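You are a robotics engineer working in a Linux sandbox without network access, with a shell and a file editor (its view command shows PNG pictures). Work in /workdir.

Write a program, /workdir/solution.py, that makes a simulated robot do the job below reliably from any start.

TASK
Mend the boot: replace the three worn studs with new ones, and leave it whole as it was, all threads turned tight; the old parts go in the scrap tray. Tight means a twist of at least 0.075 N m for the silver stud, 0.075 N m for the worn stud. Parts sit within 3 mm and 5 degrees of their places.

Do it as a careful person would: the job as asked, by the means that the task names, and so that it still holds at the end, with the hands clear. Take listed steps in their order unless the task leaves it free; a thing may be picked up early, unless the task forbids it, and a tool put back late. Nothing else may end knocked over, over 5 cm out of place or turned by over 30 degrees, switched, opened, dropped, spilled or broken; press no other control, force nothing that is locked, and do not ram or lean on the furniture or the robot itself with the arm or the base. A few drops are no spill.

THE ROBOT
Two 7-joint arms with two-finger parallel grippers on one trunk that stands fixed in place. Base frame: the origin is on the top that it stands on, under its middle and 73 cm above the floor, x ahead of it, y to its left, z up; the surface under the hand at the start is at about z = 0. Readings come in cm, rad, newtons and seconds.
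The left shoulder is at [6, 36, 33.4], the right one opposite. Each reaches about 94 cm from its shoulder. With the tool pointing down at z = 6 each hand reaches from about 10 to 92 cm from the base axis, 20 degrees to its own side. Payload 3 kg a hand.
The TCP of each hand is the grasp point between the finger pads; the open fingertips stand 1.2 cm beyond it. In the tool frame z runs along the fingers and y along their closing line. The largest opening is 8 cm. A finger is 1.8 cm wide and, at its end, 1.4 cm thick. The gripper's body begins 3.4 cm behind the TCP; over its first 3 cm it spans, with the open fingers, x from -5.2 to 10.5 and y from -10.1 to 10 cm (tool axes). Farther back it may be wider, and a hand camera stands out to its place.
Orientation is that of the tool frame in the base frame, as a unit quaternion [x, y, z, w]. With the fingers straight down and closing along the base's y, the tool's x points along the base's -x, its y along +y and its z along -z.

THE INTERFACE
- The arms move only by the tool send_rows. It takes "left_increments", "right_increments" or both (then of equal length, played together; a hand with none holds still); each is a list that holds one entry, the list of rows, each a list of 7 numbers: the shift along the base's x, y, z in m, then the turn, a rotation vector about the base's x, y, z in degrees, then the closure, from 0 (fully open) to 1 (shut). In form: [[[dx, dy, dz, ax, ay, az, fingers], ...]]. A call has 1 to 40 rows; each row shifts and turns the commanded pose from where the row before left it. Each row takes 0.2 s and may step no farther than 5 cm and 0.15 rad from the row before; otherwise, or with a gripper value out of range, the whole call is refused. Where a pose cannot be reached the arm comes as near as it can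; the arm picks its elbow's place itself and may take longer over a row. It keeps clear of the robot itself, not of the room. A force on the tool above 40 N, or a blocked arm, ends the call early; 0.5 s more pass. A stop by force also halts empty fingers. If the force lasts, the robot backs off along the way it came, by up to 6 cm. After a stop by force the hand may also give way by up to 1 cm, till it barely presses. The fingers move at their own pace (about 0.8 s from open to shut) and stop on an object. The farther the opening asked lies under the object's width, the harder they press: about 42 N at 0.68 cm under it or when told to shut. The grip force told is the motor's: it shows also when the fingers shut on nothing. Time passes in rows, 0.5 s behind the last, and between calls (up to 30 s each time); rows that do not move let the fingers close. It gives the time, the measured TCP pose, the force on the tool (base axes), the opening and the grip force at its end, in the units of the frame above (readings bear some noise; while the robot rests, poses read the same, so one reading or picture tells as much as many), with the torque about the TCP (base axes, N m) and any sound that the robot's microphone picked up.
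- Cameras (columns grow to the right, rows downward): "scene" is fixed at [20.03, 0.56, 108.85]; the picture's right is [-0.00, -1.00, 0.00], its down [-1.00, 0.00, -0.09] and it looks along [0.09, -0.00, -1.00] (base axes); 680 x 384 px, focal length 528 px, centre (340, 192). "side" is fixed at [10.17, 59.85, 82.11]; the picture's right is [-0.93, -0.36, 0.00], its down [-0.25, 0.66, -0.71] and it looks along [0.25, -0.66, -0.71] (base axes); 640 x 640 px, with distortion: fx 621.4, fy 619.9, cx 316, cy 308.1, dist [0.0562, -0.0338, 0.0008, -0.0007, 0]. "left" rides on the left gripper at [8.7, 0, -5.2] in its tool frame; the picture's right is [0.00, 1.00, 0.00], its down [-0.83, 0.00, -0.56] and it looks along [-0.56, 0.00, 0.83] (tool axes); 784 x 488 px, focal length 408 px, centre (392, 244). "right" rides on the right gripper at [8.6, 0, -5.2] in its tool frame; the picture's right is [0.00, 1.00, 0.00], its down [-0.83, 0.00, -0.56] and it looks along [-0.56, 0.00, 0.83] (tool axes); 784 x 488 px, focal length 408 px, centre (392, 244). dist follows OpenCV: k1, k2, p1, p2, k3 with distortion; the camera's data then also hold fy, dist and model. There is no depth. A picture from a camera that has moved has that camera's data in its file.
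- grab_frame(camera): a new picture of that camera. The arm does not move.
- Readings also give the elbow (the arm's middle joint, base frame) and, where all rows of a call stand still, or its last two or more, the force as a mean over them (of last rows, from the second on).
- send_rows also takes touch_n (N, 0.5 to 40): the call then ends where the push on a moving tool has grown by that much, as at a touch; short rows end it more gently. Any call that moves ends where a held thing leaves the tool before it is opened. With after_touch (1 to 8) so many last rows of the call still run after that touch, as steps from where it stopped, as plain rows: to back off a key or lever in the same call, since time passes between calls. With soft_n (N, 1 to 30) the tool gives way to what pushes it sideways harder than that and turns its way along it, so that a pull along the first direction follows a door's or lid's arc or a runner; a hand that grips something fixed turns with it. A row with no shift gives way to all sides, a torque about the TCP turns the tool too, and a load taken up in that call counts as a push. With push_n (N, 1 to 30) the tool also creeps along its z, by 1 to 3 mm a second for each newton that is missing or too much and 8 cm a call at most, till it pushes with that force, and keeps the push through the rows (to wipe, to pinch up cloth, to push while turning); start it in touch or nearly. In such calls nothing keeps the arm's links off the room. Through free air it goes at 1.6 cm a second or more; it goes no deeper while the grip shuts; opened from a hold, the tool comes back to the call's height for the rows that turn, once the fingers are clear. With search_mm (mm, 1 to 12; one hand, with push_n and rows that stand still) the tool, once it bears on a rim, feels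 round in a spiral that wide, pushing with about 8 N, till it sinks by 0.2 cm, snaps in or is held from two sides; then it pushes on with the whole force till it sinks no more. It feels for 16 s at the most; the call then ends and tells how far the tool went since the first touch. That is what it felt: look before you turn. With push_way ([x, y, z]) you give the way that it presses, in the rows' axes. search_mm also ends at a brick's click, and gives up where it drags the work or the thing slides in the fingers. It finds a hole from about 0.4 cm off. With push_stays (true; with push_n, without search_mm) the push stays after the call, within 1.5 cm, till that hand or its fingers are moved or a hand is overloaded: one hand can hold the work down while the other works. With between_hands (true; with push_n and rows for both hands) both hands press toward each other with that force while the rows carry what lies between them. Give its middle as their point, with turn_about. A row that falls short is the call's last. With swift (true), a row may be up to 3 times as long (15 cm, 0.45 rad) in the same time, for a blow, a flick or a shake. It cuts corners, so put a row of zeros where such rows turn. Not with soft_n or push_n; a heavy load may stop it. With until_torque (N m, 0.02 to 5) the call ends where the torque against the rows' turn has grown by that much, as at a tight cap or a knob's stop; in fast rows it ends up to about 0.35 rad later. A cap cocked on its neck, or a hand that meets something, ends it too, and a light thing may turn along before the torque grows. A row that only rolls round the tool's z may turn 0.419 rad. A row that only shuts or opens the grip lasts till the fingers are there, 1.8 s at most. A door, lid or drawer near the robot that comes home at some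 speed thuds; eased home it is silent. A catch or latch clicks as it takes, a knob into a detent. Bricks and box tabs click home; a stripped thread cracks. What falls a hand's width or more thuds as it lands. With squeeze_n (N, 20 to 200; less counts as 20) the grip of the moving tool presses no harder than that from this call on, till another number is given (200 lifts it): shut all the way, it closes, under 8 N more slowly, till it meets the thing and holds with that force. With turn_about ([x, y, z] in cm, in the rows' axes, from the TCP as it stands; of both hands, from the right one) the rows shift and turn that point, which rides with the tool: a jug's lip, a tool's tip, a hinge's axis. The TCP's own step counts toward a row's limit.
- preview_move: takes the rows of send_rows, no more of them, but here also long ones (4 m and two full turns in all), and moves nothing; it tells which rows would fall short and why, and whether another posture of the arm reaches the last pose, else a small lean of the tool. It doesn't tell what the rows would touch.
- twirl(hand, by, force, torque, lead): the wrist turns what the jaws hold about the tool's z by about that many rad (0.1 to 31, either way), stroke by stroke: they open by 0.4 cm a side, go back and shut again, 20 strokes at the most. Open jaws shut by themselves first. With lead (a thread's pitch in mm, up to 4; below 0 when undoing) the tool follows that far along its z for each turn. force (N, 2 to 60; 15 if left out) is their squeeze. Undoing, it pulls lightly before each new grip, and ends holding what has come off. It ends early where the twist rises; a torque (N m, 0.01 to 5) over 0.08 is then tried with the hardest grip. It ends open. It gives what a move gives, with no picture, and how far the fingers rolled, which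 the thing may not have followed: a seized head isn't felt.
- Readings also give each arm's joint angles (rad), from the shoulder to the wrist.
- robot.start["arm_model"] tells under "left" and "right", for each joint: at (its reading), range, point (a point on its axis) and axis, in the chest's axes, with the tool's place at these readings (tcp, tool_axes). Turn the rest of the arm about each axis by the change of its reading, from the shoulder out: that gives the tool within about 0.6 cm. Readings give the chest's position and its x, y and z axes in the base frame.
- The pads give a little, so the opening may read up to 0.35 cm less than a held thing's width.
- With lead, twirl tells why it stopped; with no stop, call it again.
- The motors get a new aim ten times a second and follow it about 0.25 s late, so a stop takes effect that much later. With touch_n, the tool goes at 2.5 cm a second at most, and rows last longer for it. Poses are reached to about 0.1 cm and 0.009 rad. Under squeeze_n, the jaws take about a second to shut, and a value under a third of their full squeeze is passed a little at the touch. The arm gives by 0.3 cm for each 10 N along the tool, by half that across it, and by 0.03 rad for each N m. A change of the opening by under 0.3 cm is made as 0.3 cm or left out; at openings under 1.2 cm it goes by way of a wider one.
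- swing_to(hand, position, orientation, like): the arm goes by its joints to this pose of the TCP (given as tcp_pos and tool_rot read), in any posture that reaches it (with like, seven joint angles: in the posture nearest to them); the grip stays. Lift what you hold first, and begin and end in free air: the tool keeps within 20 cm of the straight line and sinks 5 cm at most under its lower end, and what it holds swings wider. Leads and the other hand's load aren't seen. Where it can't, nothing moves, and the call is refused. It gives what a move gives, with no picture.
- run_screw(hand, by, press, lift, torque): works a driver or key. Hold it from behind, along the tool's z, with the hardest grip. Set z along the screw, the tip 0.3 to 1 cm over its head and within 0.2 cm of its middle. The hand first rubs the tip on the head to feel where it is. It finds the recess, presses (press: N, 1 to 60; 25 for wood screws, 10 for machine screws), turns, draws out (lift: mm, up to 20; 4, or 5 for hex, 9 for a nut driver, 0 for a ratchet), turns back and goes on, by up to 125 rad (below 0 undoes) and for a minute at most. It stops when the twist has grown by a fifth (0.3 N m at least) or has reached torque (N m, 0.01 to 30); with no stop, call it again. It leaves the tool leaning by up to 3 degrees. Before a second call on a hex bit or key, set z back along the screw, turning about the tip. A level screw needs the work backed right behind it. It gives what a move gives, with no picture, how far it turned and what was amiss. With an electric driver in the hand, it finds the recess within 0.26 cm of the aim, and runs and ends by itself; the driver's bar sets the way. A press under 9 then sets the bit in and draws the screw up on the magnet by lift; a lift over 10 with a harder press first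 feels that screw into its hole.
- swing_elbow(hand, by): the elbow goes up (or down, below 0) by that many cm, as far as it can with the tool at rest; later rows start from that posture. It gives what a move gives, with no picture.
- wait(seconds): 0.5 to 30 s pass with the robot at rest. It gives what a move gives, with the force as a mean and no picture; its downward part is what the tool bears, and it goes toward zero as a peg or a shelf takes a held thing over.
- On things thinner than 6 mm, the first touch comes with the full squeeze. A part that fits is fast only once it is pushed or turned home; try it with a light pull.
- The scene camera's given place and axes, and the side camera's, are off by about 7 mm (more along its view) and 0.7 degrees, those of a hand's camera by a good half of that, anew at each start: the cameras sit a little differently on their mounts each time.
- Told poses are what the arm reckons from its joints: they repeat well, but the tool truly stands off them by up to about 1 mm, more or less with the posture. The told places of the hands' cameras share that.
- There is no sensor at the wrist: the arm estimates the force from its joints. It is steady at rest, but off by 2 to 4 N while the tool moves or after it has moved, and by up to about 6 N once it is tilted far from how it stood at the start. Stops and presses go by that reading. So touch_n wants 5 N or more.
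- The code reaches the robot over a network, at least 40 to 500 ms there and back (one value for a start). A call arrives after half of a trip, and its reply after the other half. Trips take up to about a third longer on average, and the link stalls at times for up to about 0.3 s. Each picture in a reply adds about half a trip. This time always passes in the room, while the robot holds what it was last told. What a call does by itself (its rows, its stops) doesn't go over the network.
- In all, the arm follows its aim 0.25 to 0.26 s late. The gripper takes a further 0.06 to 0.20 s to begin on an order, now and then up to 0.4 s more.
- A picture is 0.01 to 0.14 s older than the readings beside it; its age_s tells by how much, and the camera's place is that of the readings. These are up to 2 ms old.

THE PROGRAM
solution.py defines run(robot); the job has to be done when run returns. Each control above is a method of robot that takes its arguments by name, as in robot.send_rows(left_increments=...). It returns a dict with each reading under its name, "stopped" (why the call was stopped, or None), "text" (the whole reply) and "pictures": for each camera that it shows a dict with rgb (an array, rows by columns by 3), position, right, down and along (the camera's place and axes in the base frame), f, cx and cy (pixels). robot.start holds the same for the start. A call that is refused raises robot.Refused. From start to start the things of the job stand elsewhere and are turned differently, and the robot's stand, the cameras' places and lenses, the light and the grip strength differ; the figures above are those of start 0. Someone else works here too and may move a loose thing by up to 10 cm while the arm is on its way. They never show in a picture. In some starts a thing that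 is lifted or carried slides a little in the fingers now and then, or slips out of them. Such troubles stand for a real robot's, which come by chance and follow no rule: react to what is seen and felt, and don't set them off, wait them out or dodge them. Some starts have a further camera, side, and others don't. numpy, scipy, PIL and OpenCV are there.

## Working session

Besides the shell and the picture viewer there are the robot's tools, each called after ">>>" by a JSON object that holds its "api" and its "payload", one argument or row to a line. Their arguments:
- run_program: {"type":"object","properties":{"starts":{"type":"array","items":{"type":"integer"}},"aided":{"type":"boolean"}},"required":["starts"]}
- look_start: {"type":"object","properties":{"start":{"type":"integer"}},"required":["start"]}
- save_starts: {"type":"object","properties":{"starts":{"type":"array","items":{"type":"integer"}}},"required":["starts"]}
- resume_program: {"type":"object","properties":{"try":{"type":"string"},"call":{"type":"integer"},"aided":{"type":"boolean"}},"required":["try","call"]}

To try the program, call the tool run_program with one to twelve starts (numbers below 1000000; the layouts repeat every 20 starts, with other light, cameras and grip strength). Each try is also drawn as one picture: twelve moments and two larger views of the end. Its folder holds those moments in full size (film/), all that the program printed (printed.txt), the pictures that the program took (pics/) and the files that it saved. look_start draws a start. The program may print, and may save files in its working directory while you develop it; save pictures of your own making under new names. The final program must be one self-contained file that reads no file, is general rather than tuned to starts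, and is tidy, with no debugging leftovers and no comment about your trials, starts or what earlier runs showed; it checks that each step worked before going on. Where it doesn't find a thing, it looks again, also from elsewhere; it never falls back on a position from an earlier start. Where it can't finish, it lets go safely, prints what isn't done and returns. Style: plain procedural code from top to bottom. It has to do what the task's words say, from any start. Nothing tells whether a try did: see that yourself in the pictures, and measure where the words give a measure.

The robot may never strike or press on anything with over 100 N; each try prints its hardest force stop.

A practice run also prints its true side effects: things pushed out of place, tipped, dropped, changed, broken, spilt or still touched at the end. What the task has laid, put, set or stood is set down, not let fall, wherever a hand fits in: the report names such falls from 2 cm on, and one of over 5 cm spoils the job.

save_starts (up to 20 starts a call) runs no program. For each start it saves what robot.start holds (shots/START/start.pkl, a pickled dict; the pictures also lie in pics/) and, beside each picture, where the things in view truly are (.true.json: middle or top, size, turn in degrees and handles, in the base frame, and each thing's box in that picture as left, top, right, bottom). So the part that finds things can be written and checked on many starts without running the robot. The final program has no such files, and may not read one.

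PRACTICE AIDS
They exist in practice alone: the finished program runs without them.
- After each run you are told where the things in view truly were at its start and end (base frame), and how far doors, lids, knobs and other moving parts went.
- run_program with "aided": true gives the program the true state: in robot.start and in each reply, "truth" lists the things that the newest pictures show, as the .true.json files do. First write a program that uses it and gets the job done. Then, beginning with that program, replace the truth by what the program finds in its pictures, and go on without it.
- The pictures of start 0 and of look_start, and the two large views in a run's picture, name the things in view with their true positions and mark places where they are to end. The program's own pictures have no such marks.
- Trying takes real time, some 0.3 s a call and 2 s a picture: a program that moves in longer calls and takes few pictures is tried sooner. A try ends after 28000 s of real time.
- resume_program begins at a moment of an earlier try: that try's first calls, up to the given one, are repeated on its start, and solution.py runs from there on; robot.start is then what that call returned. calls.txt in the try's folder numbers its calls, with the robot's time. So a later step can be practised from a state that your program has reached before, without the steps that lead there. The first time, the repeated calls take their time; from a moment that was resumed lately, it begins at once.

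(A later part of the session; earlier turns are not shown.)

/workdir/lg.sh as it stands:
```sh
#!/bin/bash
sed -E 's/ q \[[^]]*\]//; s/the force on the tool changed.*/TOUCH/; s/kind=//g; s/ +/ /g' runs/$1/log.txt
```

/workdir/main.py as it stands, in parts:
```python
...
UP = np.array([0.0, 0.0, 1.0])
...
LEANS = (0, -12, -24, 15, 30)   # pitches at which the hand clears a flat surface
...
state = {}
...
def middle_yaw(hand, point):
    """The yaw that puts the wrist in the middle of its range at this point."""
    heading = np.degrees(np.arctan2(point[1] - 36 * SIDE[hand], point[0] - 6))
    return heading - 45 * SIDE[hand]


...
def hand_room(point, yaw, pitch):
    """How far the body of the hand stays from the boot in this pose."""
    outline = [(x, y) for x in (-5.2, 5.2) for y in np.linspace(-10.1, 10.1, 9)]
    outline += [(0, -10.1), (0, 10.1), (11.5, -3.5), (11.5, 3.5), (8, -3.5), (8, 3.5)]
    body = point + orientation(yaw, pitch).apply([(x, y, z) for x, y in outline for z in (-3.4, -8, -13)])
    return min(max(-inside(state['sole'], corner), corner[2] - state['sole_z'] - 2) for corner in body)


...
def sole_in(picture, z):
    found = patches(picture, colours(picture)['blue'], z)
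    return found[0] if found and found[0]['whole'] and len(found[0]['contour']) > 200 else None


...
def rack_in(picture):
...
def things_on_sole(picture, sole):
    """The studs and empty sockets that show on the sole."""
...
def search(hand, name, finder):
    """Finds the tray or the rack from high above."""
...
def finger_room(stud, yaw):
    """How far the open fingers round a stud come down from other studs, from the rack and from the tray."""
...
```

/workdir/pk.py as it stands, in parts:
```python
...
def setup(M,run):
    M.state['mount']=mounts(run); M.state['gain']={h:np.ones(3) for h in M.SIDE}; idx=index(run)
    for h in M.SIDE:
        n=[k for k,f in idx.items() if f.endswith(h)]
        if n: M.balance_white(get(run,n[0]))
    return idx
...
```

>>> {"api": "run_program", "payload": {
  "starts": [40,41,43,44,45,47,50,51,52,53],
  "aided": true
}}

```text
start 40: the program ran to its end; ended at 745 s after 210 calls; force stops 0; side effects: none; picture: runs/013_start40/film.png
truly, at the start (base frame, cm): silver stud middle [32.4, 9.3, 17.3], turned -90.0 degrees; silver stud middle [27.0, -24.0, 3.0], turned -90.0 degrees; silver stud middle [33.0, -24.0, 3.0], turned -90.0 degrees; silver stud middle [37.5, -3.3, 17.3], turned -90.0 degrees; silver stud middle [32.3, -9.1, 17.3], turned -90.0 degrees; silver stud middle [39.0, -24.0, 3.0], turned -90.0 degrees; worn stud middle [36.7, 9.3, 17.0], turned -90.0 degrees; worn stud middle [31.6, -3.3, 17.0], turned -90.0 degrees; worn stud middle [37.4, -9.1, 17.0], turned -90.0 degrees; scrap tray top [32.0, 24.5, 1.6], turned -90.0 degrees; mounted football boot middle [34.5, -0.4, 9.0], turned -90.0 degrees; football boot leaflet middle [62.1, -0.3, 13.3], turned -90.0 degrees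; scrap tray middle [32.0, 24.5, 2.5], turned -90.0 degrees; red work board middle [35.0, -0.5, 1.2], turned -90.0 degrees
truly, at the end (base frame, cm): silver stud middle [32.4, 9.3, 17.3], turned -90.0 degrees; silver stud middle [13.0, -16.5, 0.8], turned -95.0 degrees; silver stud middle [31.6, -3.3, 17.3], turned 118.0 degrees; silver stud middle [37.5, -3.3, 17.3], turned -90.0 degrees; silver stud middle [32.3, -9.1, 17.3], turned -90.0 degrees; silver stud middle [39.0, -24.0, 3.0], turned -90.0 degrees; worn stud middle [36.7, 9.3, 17.0], turned -90.0 degrees; worn stud middle [31.5, 25.8, 2.5], turned -15.0 degrees; worn stud middle [37.4, -9.1, 17.0], turned -90.0 degrees; scrap tray top [32.0, 24.5, 1.6], turned -90.0 degrees
end 744.8 cpu 119

start 41: the program ran to its end; ended at 779 s after 199 calls; force stops 0; side effects: worn stud was dropped, not set down; picture: runs/013_start41/film.png
truly, at the start (base frame, cm): silver stud middle [32.3, 4.3, 17.3], turned -90.0 degrees; silver stud middle [27.0, -29.0, 3.0], turned -90.0 degrees; silver stud middle [33.0, -29.0, 3.0], turned -90.0 degrees; silver stud middle [37.5, -8.3, 17.3], turned -90.0 degrees; silver stud middle [32.3, -14.1, 17.3], turned -90.0 degrees; silver stud middle [39.0, -29.0, 3.0], turned -90.0 degrees; worn stud middle [36.6, 4.3, 17.0], turned -90.0 degrees; worn stud middle [31.6, -8.3, 17.0], turned -90.0 degrees; worn stud middle [37.4, -14.1, 17.0], turned -90.0 degrees; scrap tray top [32.0, 19.5, 1.6], turned -90.0 degrees
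truly, at the end (base frame, cm): silver stud middle [32.3, 4.3, 17.3], turned -90.0 degrees; silver stud middle [36.6, 4.3, 17.3], turned -168.0 degrees; silver stud middle [33.0, -29.0, 3.0], turned -90.0 degrees; silver stud middle [37.5, -8.3, 17.3], turned -90.0 degrees; silver stud middle [32.3, -14.1, 17.3], turned -90.0 degrees; silver stud middle [39.0, -29.0, 3.0], turned -90.0 degrees; worn stud middle [29.3, 17.1, 2.5], turned -120.0 degrees; worn stud middle [31.6, -8.3, 17.0], turned -90.0 degrees; worn stud middle [37.4, -14.1, 17.0], turned -90.0 degrees; scrap tray top [32.0, 19.5, 1.6], turned -90.0 degrees
end 779.2 cpu 109

start 43: the program ran to its end; ended at 736 s after 209 calls; force stops 0; side effects: worn stud was dropped, not set down; picture: runs/013_start43/film.png
truly, at the start (base frame, cm): silver stud middle [32.3, 4.3, 17.3], turned -90.0 degrees; silver stud middle [27.0, -29.0, 3.0], turned -90.0 degrees; silver stud middle [33.0, -29.0, 3.0], turned -90.0 degrees; silver stud middle [37.5, -8.3, 17.3], turned -90.0 degrees; silver stud middle [32.3, -14.1, 17.3], turned -90.0 degrees; silver stud middle [39.0, -29.0, 3.0], turned -90.0 degrees; worn stud middle [36.6, 4.3, 17.0], turned -90.0 degrees; worn stud middle [31.6, -8.3, 17.0], turned -90.0 degrees; worn stud middle [37.4, -14.1, 17.0], turned -90.0 degrees; scrap tray top [32.0, 19.5, 1.6], turned -90.0 degrees; football boot leaflet middle [62.3, -7.0, 13.3], turned -89.0 degrees; mounted football boot middle [34.5, -5.4, 9.0], turned -90.0 degrees; scrap tray middle [32.0, 19.5, 2.5], turned -90.0 degrees
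truly, at the end (base frame, cm): silver stud middle [32.4, 4.3, 17.3], turned -90.0 degrees; silver stud middle [28.8, -22.7, 2.4], turned -84.0 degrees; silver stud middle [36.7, 4.3, 17.3], turned 133.0 degrees; silver stud middle [37.5, -8.3, 17.3], turned -90.0 degrees; silver stud middle [32.3, -14.1, 17.3], turned -90.0 degrees; silver stud middle [39.0, -29.0, 3.0], turned -90.0 degrees; worn stud middle [30.4, 20.7, 2.5], turned -155.0 degrees; worn stud middle [31.6, -8.3, 17.0], turned -90.0 degrees; worn stud middle [37.4, -14.1, 17.0], turned -90.0 degrees; scrap tray top [32.0, 19.5, 1.6], turned -90.0 degrees
end 735.6 cpu 112

start 44: the program ran to its end; ended at 839 s after 243 calls; force stops 0; side effects: none; picture: runs/013_start44/film.png
truly, at the start (base frame, cm): silver stud middle [32.4, 4.3, 17.3], turned -90.0 degrees; silver stud middle [27.0, -29.0, 3.0], turned -90.0 degrees; silver stud middle [33.0, -29.0, 3.0], turned -90.0 degrees; silver stud middle [37.5, -8.3, 17.3], turned -90.0 degrees; silver stud middle [32.3, -14.1, 17.3], turned -90.0 degrees; silver stud middle [39.0, -29.0, 3.0], turned -90.0 degrees; worn stud middle [36.7, 4.3, 17.0], turned -90.0 degrees; worn stud middle [31.6, -8.3, 17.0], turned -90.0 degrees; worn stud middle [37.4, -14.1, 17.0], turned -90.0 degrees; scrap tray top [32.0, 19.5, 1.6], turned -90.0 degrees; mounted football boot middle [34.5, -5.4, 9.0], turned -90.0 degrees; football boot leaflet middle [62.9, -11.9, 13.3], turned -88.0 degrees; scrap tray middle [32.0, 19.5, 2.5], turned -90.0 degrees; red work board middle [35.0, -5.5, 1.2], turned -90.0 degrees
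truly, at the end (base frame, cm): silver stud middle [32.3, 4.3, 17.3], turned -90.0 degrees; silver stud middle [36.6, 4.3, 17.3], turned -32.0 degrees; silver stud middle [33.0, -29.0, 3.0], turned -90.0 degrees; silver stud middle [37.5, -8.3, 17.3], turned -90.0 degrees; silver stud middle [32.3, -14.1, 17.3], turned -90.0 degrees; silver stud middle [39.0, -29.0, 3.0], turned -90.0 degrees; worn stud middle [31.7, 19.9, 2.5], turned 30.0 degrees; worn stud middle [31.6, -8.3, 17.0], turned -90.0 degrees; worn stud middle [37.4, -14.1, 17.0], turned -90.0 degrees; scrap tray top [32.0, 19.5, 1.6], turned -90.0 degrees
end 839.2 cpu 135

start 45: the program ran to its end; ended at 709 s after 201 calls; force stops 0; side effects: none; picture: runs/013_start45/film.png
truly, at the start (base frame, cm): silver stud middle [32.4, 4.3, 17.3], turned -90.0 degrees; silver stud middle [27.0, -29.0, 3.0], turned -90.0 degrees; silver stud middle [33.0, -29.0, 3.0], turned -90.0 degrees; silver stud middle [37.5, -8.3, 17.3], turned -90.0 degrees; silver stud middle [32.3, -14.1, 17.3], turned -90.0 degrees; silver stud middle [39.0, -29.0, 3.0], turned -90.0 degrees; worn stud middle [36.7, 4.3, 17.0], turned -90.0 degrees; worn stud middle [31.6, -8.3, 17.0], turned -90.0 degrees; worn stud middle [37.4, -14.1, 17.0], turned -90.0 degrees; scrap tray top [32.0, 19.5, 1.6], turned -90.0 degrees; football boot leaflet middle [63.5, -1.0, 13.3], turned -88.0 degrees
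truly, at the end (base frame, cm): silver stud middle [32.3, 4.3, 17.3], turned -90.0 degrees; silver stud middle [31.6, -8.3, 17.3], turned 177.0 degrees; silver stud middle [33.0, -29.0, 3.0], turned -90.0 degrees; silver stud middle [37.5, -8.3, 17.3], turned -90.0 degrees; silver stud middle [32.3, -14.1, 17.3], turned -90.0 degrees; silver stud middle [39.0, -29.0, 3.0], turned -90.0 degrees; worn stud middle [36.6, 4.3, 17.0], turned -90.0 degrees; worn stud middle [32.4, 19.9, 2.5], turned -30.0 degrees; worn stud middle [37.4, -14.1, 17.0], turned -90.0 degrees; scrap tray top [32.0, 19.5, 1.6], turned -90.0 degrees
end 708.8 cpu 106

start 47: the program ran to its end; ended at 715 s after 206 calls; force stops 0; side effects: none; picture: runs/013_start47/film.png
truly, at the start (base frame, cm): silver stud middle [32.4, 4.3, 17.3], turned -90.0 degrees; silver stud middle [27.0, -29.0, 3.0], turned -90.0 degrees; silver stud middle [33.0, -29.0, 3.0], turned -90.0 degrees; silver stud middle [37.5, -8.3, 17.3], turned -90.0 degrees; silver stud middle [32.3, -14.1, 17.3], turned -90.0 degrees; silver stud middle [39.0, -29.0, 3.0], turned -90.0 degrees; worn stud middle [36.7, 4.3, 17.0], turned -90.0 degrees; worn stud middle [31.6, -8.3, 17.0], turned -90.0 degrees; worn stud middle [37.4, -14.1, 17.0], turned -90.0 degrees; scrap tray top [32.0, 19.5, 1.6], turned -90.0 degrees; football boot leaflet middle [62.8, -2.5, 13.3], turned -89.0 degrees; mounted football boot middle [34.5, -5.4, 9.0], turned -90.0 degrees
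truly, at the end (base frame, cm): silver stud middle [32.3, 4.3, 17.3], turned -90.0 degrees; silver stud middle [37.4, -14.1, 17.3], turned 176.0 degrees; silver stud middle [33.0, -29.0, 3.0], turned -90.0 degrees; silver stud middle [37.5, -8.3, 17.3], turned -90.0 degrees; silver stud middle [32.3, -14.1, 17.3], turned -90.0 degrees; silver stud middle [39.0, -29.0, 3.0], turned -90.0 degrees; worn stud middle [36.6, 4.3, 17.0], turned -90.0 degrees; worn stud middle [31.6, -8.3, 17.0], turned -90.0 degrees; worn stud middle [32.4, 20.0, 2.5], turned -30.0 degrees; scrap tray top [32.0, 19.5, 1.6], turned -90.0 degrees
end 714.6 cpu 105

start 50: the program ran to its end; ended at 721 s after 203 calls; force stops 0; side effects: none; picture: runs/013_start50/film.png
truly, at the start (base frame, cm): silver stud middle [32.4, 14.3, 17.3], turned -90.0 degrees; silver stud middle [27.0, -19.0, 3.0], turned -90.0 degrees; silver stud middle [33.0, -19.0, 3.0], turned -90.0 degrees; silver stud middle [37.5, 1.7, 17.3], turned -90.0 degrees; silver stud middle [32.3, -4.1, 17.3], turned -90.0 degrees; silver stud middle [39.0, -19.0, 3.0], turned -90.0 degrees; worn stud middle [36.7, 14.3, 17.0], turned -90.0 degrees; worn stud middle [31.6, 1.7, 17.0], turned -90.0 degrees; worn stud middle [37.4, -4.1, 17.0], turned -90.0 degrees; scrap tray top [32.0, 29.5, 1.6], turned -90.0 degrees; football boot leaflet middle [62.5, 4.8, 13.3], turned -89.0 degrees; mounted football boot middle [34.5, 4.6, 9.0], turned -90.0 degrees; scrap tray middle [32.0, 29.5, 2.5], turned -90.0 degrees
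truly, at the end (base frame, cm): silver stud middle [32.3, 14.3, 17.3], turned -90.0 degrees; silver stud middle [36.6, 14.3, 17.3], turned -153.0 degrees; silver stud middle [33.0, -19.0, 3.0], turned -90.0 degrees; silver stud middle [37.5, 1.7, 17.3], turned -90.0 degrees; silver stud middle [32.3, -4.1, 17.3], turned -90.0 degrees; silver stud middle [39.0, -19.0, 3.0], turned -90.0 degrees; worn stud middle [31.7, 29.9, 2.5], turned -30.0 degrees; worn stud middle [31.6, 1.7, 17.0], turned -90.0 degrees; worn stud middle [37.4, -4.1, 17.0], turned -90.0 degrees; scrap tray top [32.0, 29.5, 1.6], turned -90.0 degrees
end 721.1 cpu 114

start 51: the program ran to its end; ended at 738 s after 220 calls; force stops 0; side effects: none; picture: runs/013_start51/film.png
truly, at the start (base frame, cm): silver stud middle [32.4, -0.7, 17.3], turned -90.0 degrees; silver stud middle [27.0, -34.0, 3.0], turned -90.0 degrees; silver stud middle [33.0, -34.0, 3.0], turned -90.0 degrees; silver stud middle [37.5, -13.3, 17.3], turned -90.0 degrees; silver stud middle [32.3, -19.1, 17.3], turned -90.0 degrees; silver stud middle [39.0, -34.0, 3.0], turned -90.0 degrees; worn stud middle [36.7, -0.7, 17.0], turned -90.0 degrees; worn stud middle [31.6, -13.3, 17.0], turned -90.0 degrees; worn stud middle [37.4, -19.1, 17.0], turned -90.0 degrees; scrap tray top [32.0, 14.5, 1.6], turned -90.0 degrees; mounted football boot middle [34.5, -10.4, 9.0], turned -90.0 degrees; football boot leaflet middle [64.1, -12.4, 13.3], turned -90.0 degrees; scrap tray middle [32.0, 14.5, 2.5], turned -90.0 degrees
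truly, at the end (base frame, cm): silver stud middle [32.3, -0.7, 17.3], turned -90.0 degrees; silver stud middle [36.6, -0.7, 17.3], turned -168.0 degrees; silver stud middle [33.0, -34.0, 3.0], turned -90.0 degrees; silver stud middle [37.5, -13.3, 17.3], turned -90.0 degrees; silver stud middle [32.3, -19.1, 17.3], turned -90.0 degrees; silver stud middle [39.0, -34.0, 3.0], turned -90.0 degrees; worn stud middle [32.3, 14.8, 2.5], turned -30.0 degrees; worn stud middle [31.6, -13.3, 17.0], turned -90.0 degrees; worn stud middle [37.4, -19.1, 17.0], turned -90.0 degrees; scrap tray top [32.0, 14.5, 1.6], turned -90.0 degrees
end 737.9 cpu 109

start 52: the program ran to its end; ended at 783 s after 234 calls; force stops 0; side effects: worn stud was dropped, not set down; picture: runs/013_start52/film.png
truly, at the start (base frame, cm): silver stud middle [32.4, 14.3, 17.3], turned -90.0 degrees; silver stud middle [27.0, -19.0, 3.0], turned -90.0 degrees; silver stud middle [33.0, -19.0, 3.0], turned -90.0 degrees; silver stud middle [37.5, 1.7, 17.3], turned -90.0 degrees; silver stud middle [32.3, -4.1, 17.3], turned -90.0 degrees; silver stud middle [39.0, -19.0, 3.0], turned -90.0 degrees; worn stud middle [36.7, 14.3, 17.0], turned -90.0 degrees; worn stud middle [31.6, 1.7, 17.0], turned -90.0 degrees; worn stud middle [37.4, -4.1, 17.0], turned -90.0 degrees; scrap tray top [32.0, 29.5, 1.6], turned -90.0 degrees; football boot leaflet middle [62.7, 12.9, 13.3], turned -91.0 degrees; mounted football boot middle [34.5, 4.6, 9.0], turned -90.0 degrees
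truly, at the end (base frame, cm): silver stud middle [32.3, 14.3, 17.3], turned -90.0 degrees; silver stud middle [36.6, 14.3, 17.3], turned 46.0 degrees; silver stud middle [33.0, -19.0, 3.0], turned -90.0 degrees; silver stud middle [37.5, 1.7, 17.3], turned -90.0 degrees; silver stud middle [32.3, -4.1, 17.3], turned -90.0 degrees; silver stud middle [39.0, -19.0, 3.0], turned -90.0 degrees; worn stud middle [28.4, 25.9, 2.4], turned -73.0 degrees; worn stud middle [31.6, 1.7, 17.0], turned -90.0 degrees; worn stud middle [37.4, -4.1, 17.0], turned -90.0 degrees; scrap tray top [32.0, 29.5, 1.6], turned -90.0 degrees
end 782.6 cpu 73

start 53: the program ran to its end; ended at 778 s after 241 calls; force stops 0; side effects: worn stud was dropped, not set down; picture: runs/013_start53/film.png
truly, at the start (base frame, cm): silver stud middle [32.3, 4.3, 17.3], turned -90.0 degrees; silver stud middle [27.0, -29.0, 3.0], turned -90.0 degrees; silver stud middle [33.0, -29.0, 3.0], turned -90.0 degrees; silver stud middle [37.5, -8.3, 17.3], turned -90.0 degrees; silver stud middle [32.3, -14.1, 17.3], turned -90.0 degrees; silver stud middle [39.0, -29.0, 3.0], turned -90.0 degrees; worn stud middle [36.6, 4.3, 17.0], turned -90.0 degrees; worn stud middle [31.6, -8.3, 17.0], turned -90.0 degrees; worn stud middle [37.4, -14.1, 17.0], turned -90.0 degrees; scrap tray top [32.0, 19.5, 1.6], turned -90.0 degrees; football boot leaflet middle [62.7, -5.1, 13.3], turned -88.0 degrees; mounted football boot middle [34.5, -5.4, 9.0], turned -90.0 degrees; scrap tray middle [32.0, 19.5, 2.5], turned -90.0 degrees; red work board middle [35.0, -5.5, 1.2], turned -90.0 degrees
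truly, at the end (base frame, cm): silver stud middle [32.3, 4.3, 17.3], turned -90.0 degrees; silver stud middle [36.6, 4.3, 17.3], turned 132.0 degrees; silver stud middle [33.0, -29.0, 3.0], turned -90.0 degrees; silver stud middle [37.5, -8.3, 17.3], turned -90.0 degrees; silver stud middle [32.3, -14.1, 17.3], turned -90.0 degrees; silver stud middle [39.0, -29.0, 3.0], turned -90.0 degrees; worn stud middle [33.3, 12.3, 2.0], turned -72.0 degrees; worn stud middle [31.6, -8.3, 17.0], turned -90.0 degrees; worn stud middle [37.4, -14.1, 17.0], turned -90.0 degrees; scrap tray top [32.0, 19.5, 1.6], turned -90.0 degrees
Not done: not all worn studs are off the boot and in the tray (one of them is lost).
end 777.7 cpu 127
```

```bash
cd /workdir; for s in 40 41 43 44 45 47 50 51 52 53; do echo "=== $s"; ./lg.sh 013_start$s | sed -n '/SLIP/,$p' | grep -E "SLIP|<< (pick_up|lift|lay_down|scrap|start_thread|set_right) |strays_in|sight_held|TRUTH.*(silver|worn)" | awk '/SLIP/{print; getline; } {print}' | grep -E "SLIP|<<|strays_in|sight_held" | sed -E 's/^ *[0-9.]+ //; s/ turn=[-0-9.]+//g; s/\[ /[/g; s/\[left \{[^}]*\}\]//' | cut -c1-170; done
```

```text
=== 40
#46 SLIP right [32.92 9.7 24.19]
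#48 << scrap -> False
#53 = strays_in [worn] -> [{worn at=[44.07 24.94 2.2 ] score=0.59 lies=False} {worn at=[31.04 -3.6 17.47] score=0.55 lies=True}]
#76 << lift -> {at=[0.03 -0. 1.38] pitch=0.16 usable=True}
#76 << pick_up -> {at=[0.03 -0. 1.38] pitch=0.16 usable=True}
#87 << scrap -> True
#128 << lift -> {at=[0.01 0. 1.36] pitch=-0.14 usable=True}
#128 << pick_up -> {at=[0.01 0. 1.36] pitch=-0.14 usable=True}
#128 << set_right -> {at=[0.01 0. 1.36] pitch=-0.14 usable=True}
#133 SLIP left [30.2 -9.21 24.15]
#134 << start_thread -> None
#136 = strays_in [new] -> []
#138 = strays_in [new] -> []
#140 = strays_in [new] -> []
#142 = strays_in [new] -> []
#145 = strays_in [new] -> []
#147 = strays_in [new] -> []
#164 << lift -> {at=[-0.07 -0. 1.38] pitch=0.41 usable=True}
#164 << pick_up -> {at=[-0.07 -0. 1.38] pitch=0.41 usable=True}
#164 << set_right -> {at=[-0.07 -0. 1.38] pitch=0.41 usable=True}
#168 = sight_held  -> {at=[-0.26 0. 1.38] pitch=0.28}
#174 << start_thread -> [31.57 -3.25 17.24]
=== 41
#46 SLIP right [30.91 17.36 24.18]
#48 << scrap -> False
#52 = strays_in [worn] -> []
#54 = strays_in [worn] -> [{worn at=[36.06 -18.39 17.51] score=0.53 lies=True}]
#59 << pick_up -> None
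#63 = strays_in [worn] -> []
#65 = strays_in [worn] -> []
#67 = strays_in [worn] -> []
#69 = strays_in [worn] -> []
#113 << lift -> {at=[0.04 -0. 1.39] pitch=0.30 usable=True}
#113 << pick_up -> {at=[0.04 -0. 1.39] pitch=0.30 usable=True}
#113 << set_right -> {at=[0.04 -0. 1.39] pitch=0.30 usable=True}
#117 SLIP left [26.93 -28.91 11.59]
#119 << start_thread -> None
#121 = strays_in [new] -> []
#123 = strays_in [new] -> [{new at=[35.24 -19.51 17.46] score=0.52 lies=True}]
#128 << pick_up -> None
#131 = strays_in [new] -> []
#133 = strays_in [new] -> []
#135 = strays_in [new] -> []
#137 = strays_in [new] -> []
#154 << lift -> {at=[0.03 0. 1.35] pitch=-0.31 usable=True}
#154 << pick_up -> {at=[0.03 0. 1.35] pitch=-0.31 usable=True}
#154 << set_right -> {at=[0.03 0. 1.35] pitch=-0.31 usable=True}
#158 = sight_held  -> {at=[-0.07 -0. 1.35] pitch=-3.94}
#164 << start_thread -> [36.58 4.35 17.21]
=== 43
#50 SLIP right [31.08 17.43 24.17]
#58 << scrap -> False
#62 = strays_in [worn] -> []
#64 = strays_in [worn] -> [{worn at=[36.47 -18.61 17.51] score=0.54 lies=True}]
#69 << pick_up -> None
#72 = strays_in [worn] -> []
#76 = strays_in [worn] -> []
#78 = strays_in [worn] -> []
#80 = strays_in [worn] -> []
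#121 << lift -> {at=[-0.07 -0. 1.41] pitch=-0.41 usable=True}
#121 << pick_up -> {at=[-0.07 -0. 1.41] pitch=-0.41 usable=True}
#121 << set_right -> {at=[-0.07 -0. 1.41] pitch=-0.41 usable=True}
#126 SLIP left [28.88 -22.69 24.2 ]
#127 << start_thread -> None
#129 = strays_in [new] -> [{new at=[28.77 -22.65 2.2 ] score=0.62 lies=False}]
#130 << pick_up -> None
#132 = strays_in [new] -> [{new at=[28.77 -22.71 2.2 ] score=0.62 lies=False}]
#133 << pick_up -> None
#136 = strays_in [new] -> [{new at=[28.75 -22.81 2.2 ] score=0.72 lies=False}]
#137 << pick_up -> None
#139 = strays_in [new] -> [{new at=[28.65 -22.58 2.4 ] score=0.57 lies=True} {new at=[28.61 -23.45 2.4 ] score=0.56 lies=True}]
#140 << pick_up -> None
#141 << pick_up -> None
#143 = strays_in [new] -> [{new at=[28.9 -22.77 2.2 ] score=0.67 lies=False}]
#144 << pick_up -> None
#146 = strays_in [new] -> []
#163 << lift -> {at=[-0.04 0. 1.33] pitch=0.21 usable=True}
#163 << pick_up -> {at=[-0.04 0. 1.33] pitch=0.21 usable=True}
#163 << set_right -> {at=[-0.04 0. 1.33] pitch=0.21 usable=True}
#167 = sight_held  -> {at=[0.06 0. 1.33] pitch=-0.50}
#173 << start_thread -> [36.69 4.3 17.26]
=== 44
#45 SLIP right [36.62 4.26 22.3 ]
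#48 << scrap -> False
#53 = strays_in [worn] -> [{worn at=[36.55 4.2 17.27] score=0.67 lies=False}]
#65 << lift -> {at=[0.03 0. 1.4 ] pitch=0.02 usable=True}
#65 << pick_up -> {at=[0.03 0. 1.4 ] pitch=0.02 usable=True}
#76 << scrap -> True
#118 << lift -> {at=[0.01 0. 1.36] pitch=0.00 usable=True}
#118 << pick_up -> {at=[0.01 0. 1.36] pitch=0.00 usable=True}
#118 << set_right -> {at=[0.01 0. 1.36] pitch=0.00 usable=True}
#122 SLIP left [26.96 -29.07 13.08]
#124 << start_thread -> None
#126 = strays_in [new] -> []
#128 = strays_in [new] -> []
#130 = strays_in [new] -> []
#133 = strays_in [new] -> []
#135 = strays_in [new] -> []
#137 = strays_in [new] -> [{new at=[38.59 -18.18 17.54] score=0.54 lies=True}]
#142 << pick_up -> None
#161 << lift -> {at=[0.05 -0. 1.39] pitch=0.06 usable=True}
#161 << pick_up -> {at=[0.05 -0. 1.39] pitch=0.06 usable=True}
#161 << set_right -> {at=[0.05 -0. 1.39] pitch=0.06 usable=True}
#164 << start_thread -> None
#166 = strays_in [new] -> [{new at=[32.86 -32.7 2.4 ] score=0.66 lies=True} {new at=[32.88 -32.7 2.4 ] score=0.66 lies=True}]
#179 << lift -> {at=[0.29 -0. 0.56] pitch=-97.06 usable=False}
#179 << pick_up -> {at=[0.29 -0. 0.56] pitch=-97.06 usable=False}
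#188 << lay_down -> [[34.13 -2.21 16.74] 2.29]
#197 << lift -> {at=[-0.18 -0. 1.42] pitch=44.95 usable=True}
#197 << set_right -> {at=[-0.18 -0. 1.42] pitch=44.95 usable=True}
#201 = sight_held  -> {at=[-0.23 -0. 1.37] pitch=40.28}
#207 << start_thread -> [36.71 4.27 17.29]
=== 45
#47 SLIP right [31.47 -5.96 24.16]
#50 << scrap -> False
#54 = strays_in [worn] -> [{worn at=[31.55 -6.05 17.29] score=0.72 lies=False}]
#67 << lift -> {at=[-0.03 -0. 1.38] pitch=-0.09 usable=True}
#67 << pick_up -> {at=[-0.03 -0. 1.38] pitch=-0.09 usable=True}
#78 << scrap -> True
#120 << lift -> {at=[-0.04 0. 1.35] pitch=-0.34 usable=True}
#120 << pick_up -> {at=[-0.04 0. 1.35] pitch=-0.34 usable=True}
#120 << set_right -> {at=[-0.04 0. 1.35] pitch=-0.34 usable=True}
#124 SLIP left [26.96 -28.95 17.69]
#126 << start_thread -> None
#128 = strays_in [new] -> []
#130 = strays_in [new] -> []
#132 = strays_in [new] -> []
#134 = strays_in [new] -> []
#136 = strays_in [new] -> []
#138 = strays_in [new] -> []
#154 << lift -> {at=[-0.01 0. 1.34] pitch=0.00 usable=True}
#154 << pick_up -> {at=[-0.01 0. 1.34] pitch=0.00 usable=True}
#154 << set_right -> {at=[-0.01 0. 1.34] pitch=0.00 usable=True}
#158 = sight_held  -> {at=[-0. 0. 1.34] pitch=-1.14}
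#164 << start_thread -> [31.62 -8.34 17.25]
=== 47
#47 SLIP right [34.21 1.35 24.14]
#49 << scrap -> False
#53 = strays_in [worn] -> [{worn at=[34.21 1.17 17.28] score=0.71 lies=False}]
#66 << lift -> {at=[-0.02 -0. 1.35] pitch=-0.16 usable=True}
#66 << pick_up -> {at=[-0.02 -0. 1.35] pitch=-0.16 usable=True}
#77 << scrap -> True
#121 << lift -> {at=[0. -0. 1.34] pitch=-0.06 usable=True}
#121 << pick_up -> {at=[0. -0. 1.34] pitch=-0.06 usable=True}
#121 << set_right -> {at=[0. -0. 1.34] pitch=-0.06 usable=True}
#125 SLIP left [26.99 -28.98 6.97]
#127 << start_thread -> None
#129 = strays_in [new] -> []
#131 = strays_in [new] -> []
#133 = strays_in [new] -> []
#136 = strays_in [new] -> []
#138 = strays_in [new] -> []
#142 = strays_in [new] -> []
#159 << lift -> {at=[-0.06 0. 1.37] pitch=0.06 usable=True}
#159 << pick_up -> {at=[-0.06 0. 1.37] pitch=0.06 usable=True}
#159 << set_right -> {at=[-0.06 0. 1.37] pitch=0.06 usable=True}
#163 = sight_held  -> {at=[-0.15 0. 1.37] pitch=1.49}
#169 << start_thread -> [37.39 -14.11 17.27]
=== 50
#49 SLIP right [35.73 16.3 24.22]
#52 << scrap -> False
#56 = strays_in [worn] -> [{worn at=[35.97 16.38 17.27] score=0.63 lies=False}]
#68 << lift -> {at=[-0.08 -0. 1.38] pitch=-0.16 usable=True}
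#68 << pick_up -> {at=[-0.08 -0. 1.38] pitch=-0.16 usable=True}
#79 << scrap -> True
#122 << lift -> {at=[-0. 0. 1.35] pitch=0.01 usable=True}
#122 << pick_up -> {at=[-0. 0. 1.35] pitch=0.01 usable=True}
#122 << set_right -> {at=[-0. 0. 1.35] pitch=0.01 usable=True}
#126 SLIP left [27.03 -19. 10.85]
#128 << start_thread -> None
#130 = strays_in [new] -> []
#132 = strays_in [new] -> []
#134 = strays_in [new] -> []
#136 = strays_in [new] -> []
#139 = strays_in [new] -> []
#141 = strays_in [new] -> []
#157 << lift -> {at=[0.08 0. 1.37] pitch=0.00 usable=True}
#157 << pick_up -> {at=[0.08 0. 1.37] pitch=0.00 usable=True}
#157 << set_right -> {at=[0.08 0. 1.37] pitch=0.00 usable=True}
#161 = sight_held  -> {at=[0.06 0. 1.37] pitch=-2.41}
#167 << start_thread -> [36.65 14.3 17.21]
=== 51
#54 SLIP right [36. 1.01 24.13]
#56 << scrap -> False
#60 = strays_in [worn] -> [{worn at=[35.97 1.11 17.28] score=0.67 lies=False}]
#72 << lift -> {at=[-0.05 -0. 1.4 ] pitch=-0.08 usable=True}
#72 << pick_up -> {at=[-0.05 -0. 1.4 ] pitch=-0.08 usable=True}
#83 << scrap -> True
#130 << lift -> {at=[-0.02 0. 1.35] pitch=0.07 usable=True}
#130 << pick_up -> {at=[-0.02 0. 1.35] pitch=0.07 usable=True}
#130 << set_right -> {at=[-0.02 0. 1.35] pitch=0.07 usable=True}
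#134 SLIP left [27.02 -33.96 17.37]
#136 << start_thread -> None
#138 = strays_in [new] -> []
#140 = strays_in [new] -> []
#142 = strays_in [new] -> []
#145 = strays_in [new] -> []
#147 = strays_in [new] -> []
#149 = strays_in [new] -> [{new at=[33.18 2.53 2.4 ] score=0.56 lies=True} {new at=[39.03 -21.59 17.49] score=0.54 lies=True}]
#150 << pick_up -> None
#156 << pick_up -> None
#173 << lift -> {at=[0.02 0. 1.41] pitch=-0.14 usable=True}
#173 << pick_up -> {at=[0.02 0. 1.41] pitch=-0.14 usable=True}
#173 << set_right -> {at=[0.02 0. 1.41] pitch=-0.14 usable=True}
#178 = sight_held  -> {at=[-0.1 -0. 1.41] pitch=0.07}
#184 << start_thread -> [36.68 -0.75 17.24]
=== 52
#51 SLIP right [34.07 28.06 24.08]
#59 << scrap -> False
#63 = strays_in [worn] -> []
#65 = strays_in [worn] -> []
#67 = strays_in [worn] -> [{worn at=[20.41 -36.23 2.4 ] score=0.55 lies=True}]
#74 << pick_up -> None
#77 = strays_in [worn] -> []
#79 = strays_in [worn] -> [{worn at=[37.87 15.44 17.49] score=0.60 lies=True}]
#84 << pick_up -> None
#87 = strays_in [worn] -> []
#130 << lift -> {at=[0.02 0. 1.36] pitch=-0.35 usable=True}
#130 << pick_up -> {at=[0.02 0. 1.36] pitch=-0.35 usable=True}
#130 << set_right -> {at=[0.02 0. 1.36] pitch=-0.35 usable=True}
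#135 SLIP left [28.72 -13.15 24.13]
#136 << start_thread -> None
#138 = strays_in [new] -> [{new at=[25.49 -14.65 2.2 ] score=0.66 lies=False}]
#152 << lift -> {at=[-0.31 0. 0.77] pitch=125.73 usable=False}
#152 << pick_up -> {at=[-0.31 0. 0.77] pitch=125.73 usable=False}
#161 << lay_down -> [[34.06 7.97 16.75] 3.53]
#171 << lift -> {at=[0.43 -0. 0.55] pitch=-94.72 usable=False}
#177 << lay_down -> [[34.06 7.97 16.75] 3.53]
#186 << lift -> {at=[-0.1 0. 1.44] pitch=45.03 usable=True}
#186 << set_right -> {at=[-0.1 0. 1.44] pitch=45.03 usable=True}
#191 = sight_held  -> {at=[-0.18 0. 1.35] pitch=50.33}
#197 << start_thread -> [36.67 14.32 17.3 ]
=== 53
#47 SLIP right [32.68 12.35 24.22]
#49 << scrap -> False
#53 = strays_in [worn] -> []
#55 = strays_in [worn] -> [{worn at=[36.68 -18.33 17.49] score=0.52 lies=True}]
#60 << pick_up -> None
#63 = strays_in [worn] -> []
#65 = strays_in [worn] -> [{worn at=[33.11 13.82 2.4 ] score=0.56 lies=True}]
#66 << pick_up -> None
#68 = strays_in [worn] -> []
#70 = strays_in [worn] -> []
#76 = strays_in [worn] -> []
#78 = strays_in [worn] -> [{worn at=[36.61 -18.61 17.49] score=0.53 lies=True}]
#83 << pick_up -> None
#86 = strays_in [worn] -> []
#88 = strays_in [worn] -> [{worn at=[33.23 13.74 2.4 ] score=0.57 lies=True}]
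#89 << pick_up -> None
#92 = strays_in [worn] -> []
#95 = strays_in [worn] -> []
#138 << lift -> {at=[0.01 0. 1.35] pitch=0.33 usable=True}
#138 << pick_up -> {at=[0.01 0. 1.35] pitch=0.33 usable=True}
#138 << set_right -> {at=[0.01 0. 1.35] pitch=0.33 usable=True}
#142 SLIP left [27. -28.92 19.76]
#144 << start_thread -> None
#146 = strays_in [new] -> []
#148 = strays_in [new] -> []
#150 = strays_in [new] -> []
#152 = strays_in [new] -> []
#154 = strays_in [new] -> []
#156 = strays_in [new] -> []
#182 << lift -> {at=[-0.06 -0. 1.32] pitch=-0.10 usable=True}
#182 << pick_up -> {at=[-0.06 -0. 1.32] pitch=-0.10 usable=True}
#182 << set_right -> {at=[-0.06 -0. 1.32] pitch=-0.10 usable=True}
#191 = sight_held  -> {at=[-0.23 -0. 1.32] pitch=16.23}
#199 = sight_held  -> {at=[-0.08 -0. 1.36] pitch=8.46}
#205 << start_thread -> [36.66 4.33 17.22]
```

```bash
cd /workdir && cat > tmp/t13.py <<'EOF'
import sys; sys.path.insert(0,'/workdir')
import main as M, numpy as np, cv2, pk,re
from main import *
run='013_start40'; idx=pk.setup(M,run)
ns=[int(re.search(r'#(\d+)',l).group(1)) for l in open(f'runs/{run}/log.txt') if '= survey_boot [left' in l]
p=pk.get(run,ns[1]); state['sole_z']=16.7; sole=sole_in(p,16.7); state['sole']=cv2.convexHull(sole['outline'])
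print(state['sole'][:,0].min(0),state['sole'][:,0].max(0))
state['seats']=things_on_sole(p,sole); state['racked']=[]; state['outlines']={'rack':cv2.convexHull(rack_in(p)['outline'])}
def best(hand,pt,lim):
    mid=middle_yaw(hand,pt); st={'at':pt}
    return max([hand_room(pt+UP,y,q) for y in mid+np.arange(-lim,lim+1,10) if finger_room(st,y)>0 for q in LEANS],default=-9)
for y in np.arange(-14,-23.1,-1.5):
    print(f'{y:6.1f}',' | '.join(' '.join(f'{min(best(h,np.array([x,y,2.0]),lim),9):4.1f}' for x in range(25,44,3)) for h,lim in (('left',130),('left',150),('right',130))))
EOF
python tmp/t13.py; python - <<'EOF'
# how the wrist reading compares with middle_yaw near the rack
import re,glob,numpy as np
for r in ('013_start52','013_start44'):
    L=open(f'/workdir/runs/{r}/log.txt').read().split('\n')
    for i,l in enumerate(L):
        if 'picking_pose [left' in l and 'None' not in l: print(l[8:150]); print('    ',[x for x in L[i:i+8] if ' . ' in x][0][8:150])
EOF
```

```text
[ 29.72  -13.949] [39.262 13.013]
 -14.0  3.2  0.6 -1.9 -2.2 -1.8 -0.5  2.0 |  3.7  1.2 -1.2 -2.2 -1.8 -0.5  2.0 |  3.7  1.2 -1.2 -2.2 -2.0 -0.5  2.0
 -15.5  3.7  1.1 -1.5 -1.5 -1.1  0.5  2.8 |  4.5  2.0 -0.2 -1.5 -1.1  0.5  2.8 |  4.5  2.0 -0.1 -1.3 -1.1  0.5  2.8
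 -17.0  3.9  1.4 -1.0 -1.2 -0.2  1.5  3.6 |  5.3  3.0  0.7 -0.7  0.0  1.5  3.6 |  5.3  3.0  1.1 -0.1  0.2  1.5  3.6
 -18.5  4.2  1.8 -0.6 -0.5  1.0  2.7  4.7 |  6.2  3.8  1.7  0.8  1.5  2.8  4.7 |  6.3  4.1  2.3  1.3  1.5  2.7  4.7
 -20.0  2.6  1.0  0.4 -0.1 -0.0  0.6  2.7 |  2.6  1.9  1.9  2.3  2.9  3.7  4.8 |  5.0  4.6  3.6  2.8  2.9  3.9  4.7
 -21.5  1.7 -9.0 -9.0 -9.0 -9.0 -9.0  3.2 |  1.7 -9.0 -9.0 -9.0 -9.0 -9.0  3.2 |  1.7 -9.0 -9.0 -9.0 -9.0 -9.0  3.4
 -23.0  5.5  3.6  2.8  3.6  4.9  6.4  3.8 |  8.6  6.4  5.0  5.3  5.8  6.7  3.8 |  9.0  7.7  6.4  5.8  5.8  6.7  3.2
#118   = picking_pose [left {kind=new at=[ 27.06 -18.88   2.4 ] turn=-1.56 score=0.62 lies=False}] -> [-121.56 0]
     #119    . send_ l 3  [27.01, -18.86, 24.28] F [0.0, -3.0, -0.7] w 2.85 q [ 0.6  0.3  0.7  2.  -0.2  0.9 -0.8]   
#122   = picking_pose [left {kind=new at=[ 27.07 -19.     2.4 ] turn=0.20 score=0.60 lies=False}] -> [-119.80 0]
     #123    . send_ l 2  [27.06, -18.84, 7.69] F [-0.5, -2.8, 0.0] w 2.85 q [ 0.7  0.6  0.5  2.1 -0.5  0.6 -0.6]   
#139   = picking_pose [left {kind=new at=[ 25.49 -14.65   2.2 ] turn=14.70 score=0.66 lies=False}] -> [-90.30 30]
     #140    . send_ l 13  [25.39, -17.41, 24.18] F [-3.9, -1.8, -0.6] w 2.81 q [ 0.6  0.6  0.8  1.6 -0.5  1.7 -0. ]   
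#145   = picking_pose [left {kind=new at=[ 25.99 -15.6    2.4 ] turn=121.68 score=0.62 lies=True}] -> [-88.32 30]
     #146    . send_ l 2  [25.49, -17.31, 6.74] F [-4.6, -2.0, -0.4] w 3.29 q [ 0.9  0.8  0.5  1.7 -0.5  1.3 -0. ]   
#163   = picking_pose [left {kind=new at=[35.16  8.29 17.55] turn=208.55 score=0.50 lies=True}] -> [-151.45 0]
     #164    . send_ l 2  [38.09, 8.23, 23.66] F [-2.9, 0.8, 0.1] w 3.33 q [0.3 0.  0.3 2.3 0.3 1.3 0.5]   
#107   = picking_pose [left {kind=new at=[ 26.97 -29.     2.4 ] turn=2.79 score=0.53 lies=False}] -> [-117.21 0]
     #108    . send_ l 3  [27.02, -29.06, 24.25] F [0.3, -0.9, 0.8] w 2.81 q [ 0.7  0.6  0.7  1.6 -0.4  1.1 -0.5]   
#111   = picking_pose [left {kind=new at=[ 26.95 -29.11   2.4 ] turn=-2.02 score=0.64 lies=False}] -> [-122.02 0]
     #112    . send_ l 2  [26.98, -28.92, 7.7] F [-0.7, 0.1, -0.3] w 2.81 q [ 1.1  0.7  0.1  1.7 -0.1  0.7 -0.7]   
#138   = picking_pose [left {kind=new at=[ 38.59 -18.18  17.54] turn=103.91 score=0.54 lies=True}] -> [-76.09 0]
     #139    . send_ l 12  [38.66, -18.19, 24.26] F [-0.6, 0.2, 0.4] w 2.81 q [ 0.8  0.4  0.2  1.8 -0.1  1.  -0.2]   
#150   = picking_pose [left {kind=new at=[ 26.94 -28.92   2.4 ] turn=-2.27 score=0.55 lies=False}] -> [-122.27 0]
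     #151    . send_ l 3  [26.97, -28.92, 24.26] F [-1.8, -2.2, -0.4] w 2.81 q [ 1.   0.5  0.3  1.6 -0.2  1.  -0.8]   
#154   = picking_pose [left {kind=new at=[ 26.96 -29.11   2.4 ] turn=-1.16 score=0.65 lies=False}] -> [-121.16 0]
     #155    . send_ l 2  [26.93, -28.91, 7.7] F [0.7, -2.7, 1.3] w 2.81 q [ 1.   0.8  0.3  1.7 -0.3  0.8 -0.7]   
#167   = picking_pose [left {kind=new at=[ 32.86 -32.7    2.4 ] turn=302.57 score=0.66 lies=True}] -> [-102.43 15]
     #168    . send_ l 15  [32.52, -34.01, 24.32] F [-0.9, 0.8, 0.8] w 2.81 q [ 1.2  1.1  0.3  0.5 -0.4  1.8 -0.5]   
#172   = picking_pose [left {kind=new at=[ 33.12 -32.53   2.4 ] turn=305.94 score=0.65 lies=True}] -> [-99.06 0]
     #173    . send_ l 2  [32.65, -34.05, 7.5] F [-1.4, -0.2, 2.6] w 3.31 q [ 1.1  1.2  0.3  0.8 -0.4  1.4 -0.4]   
```

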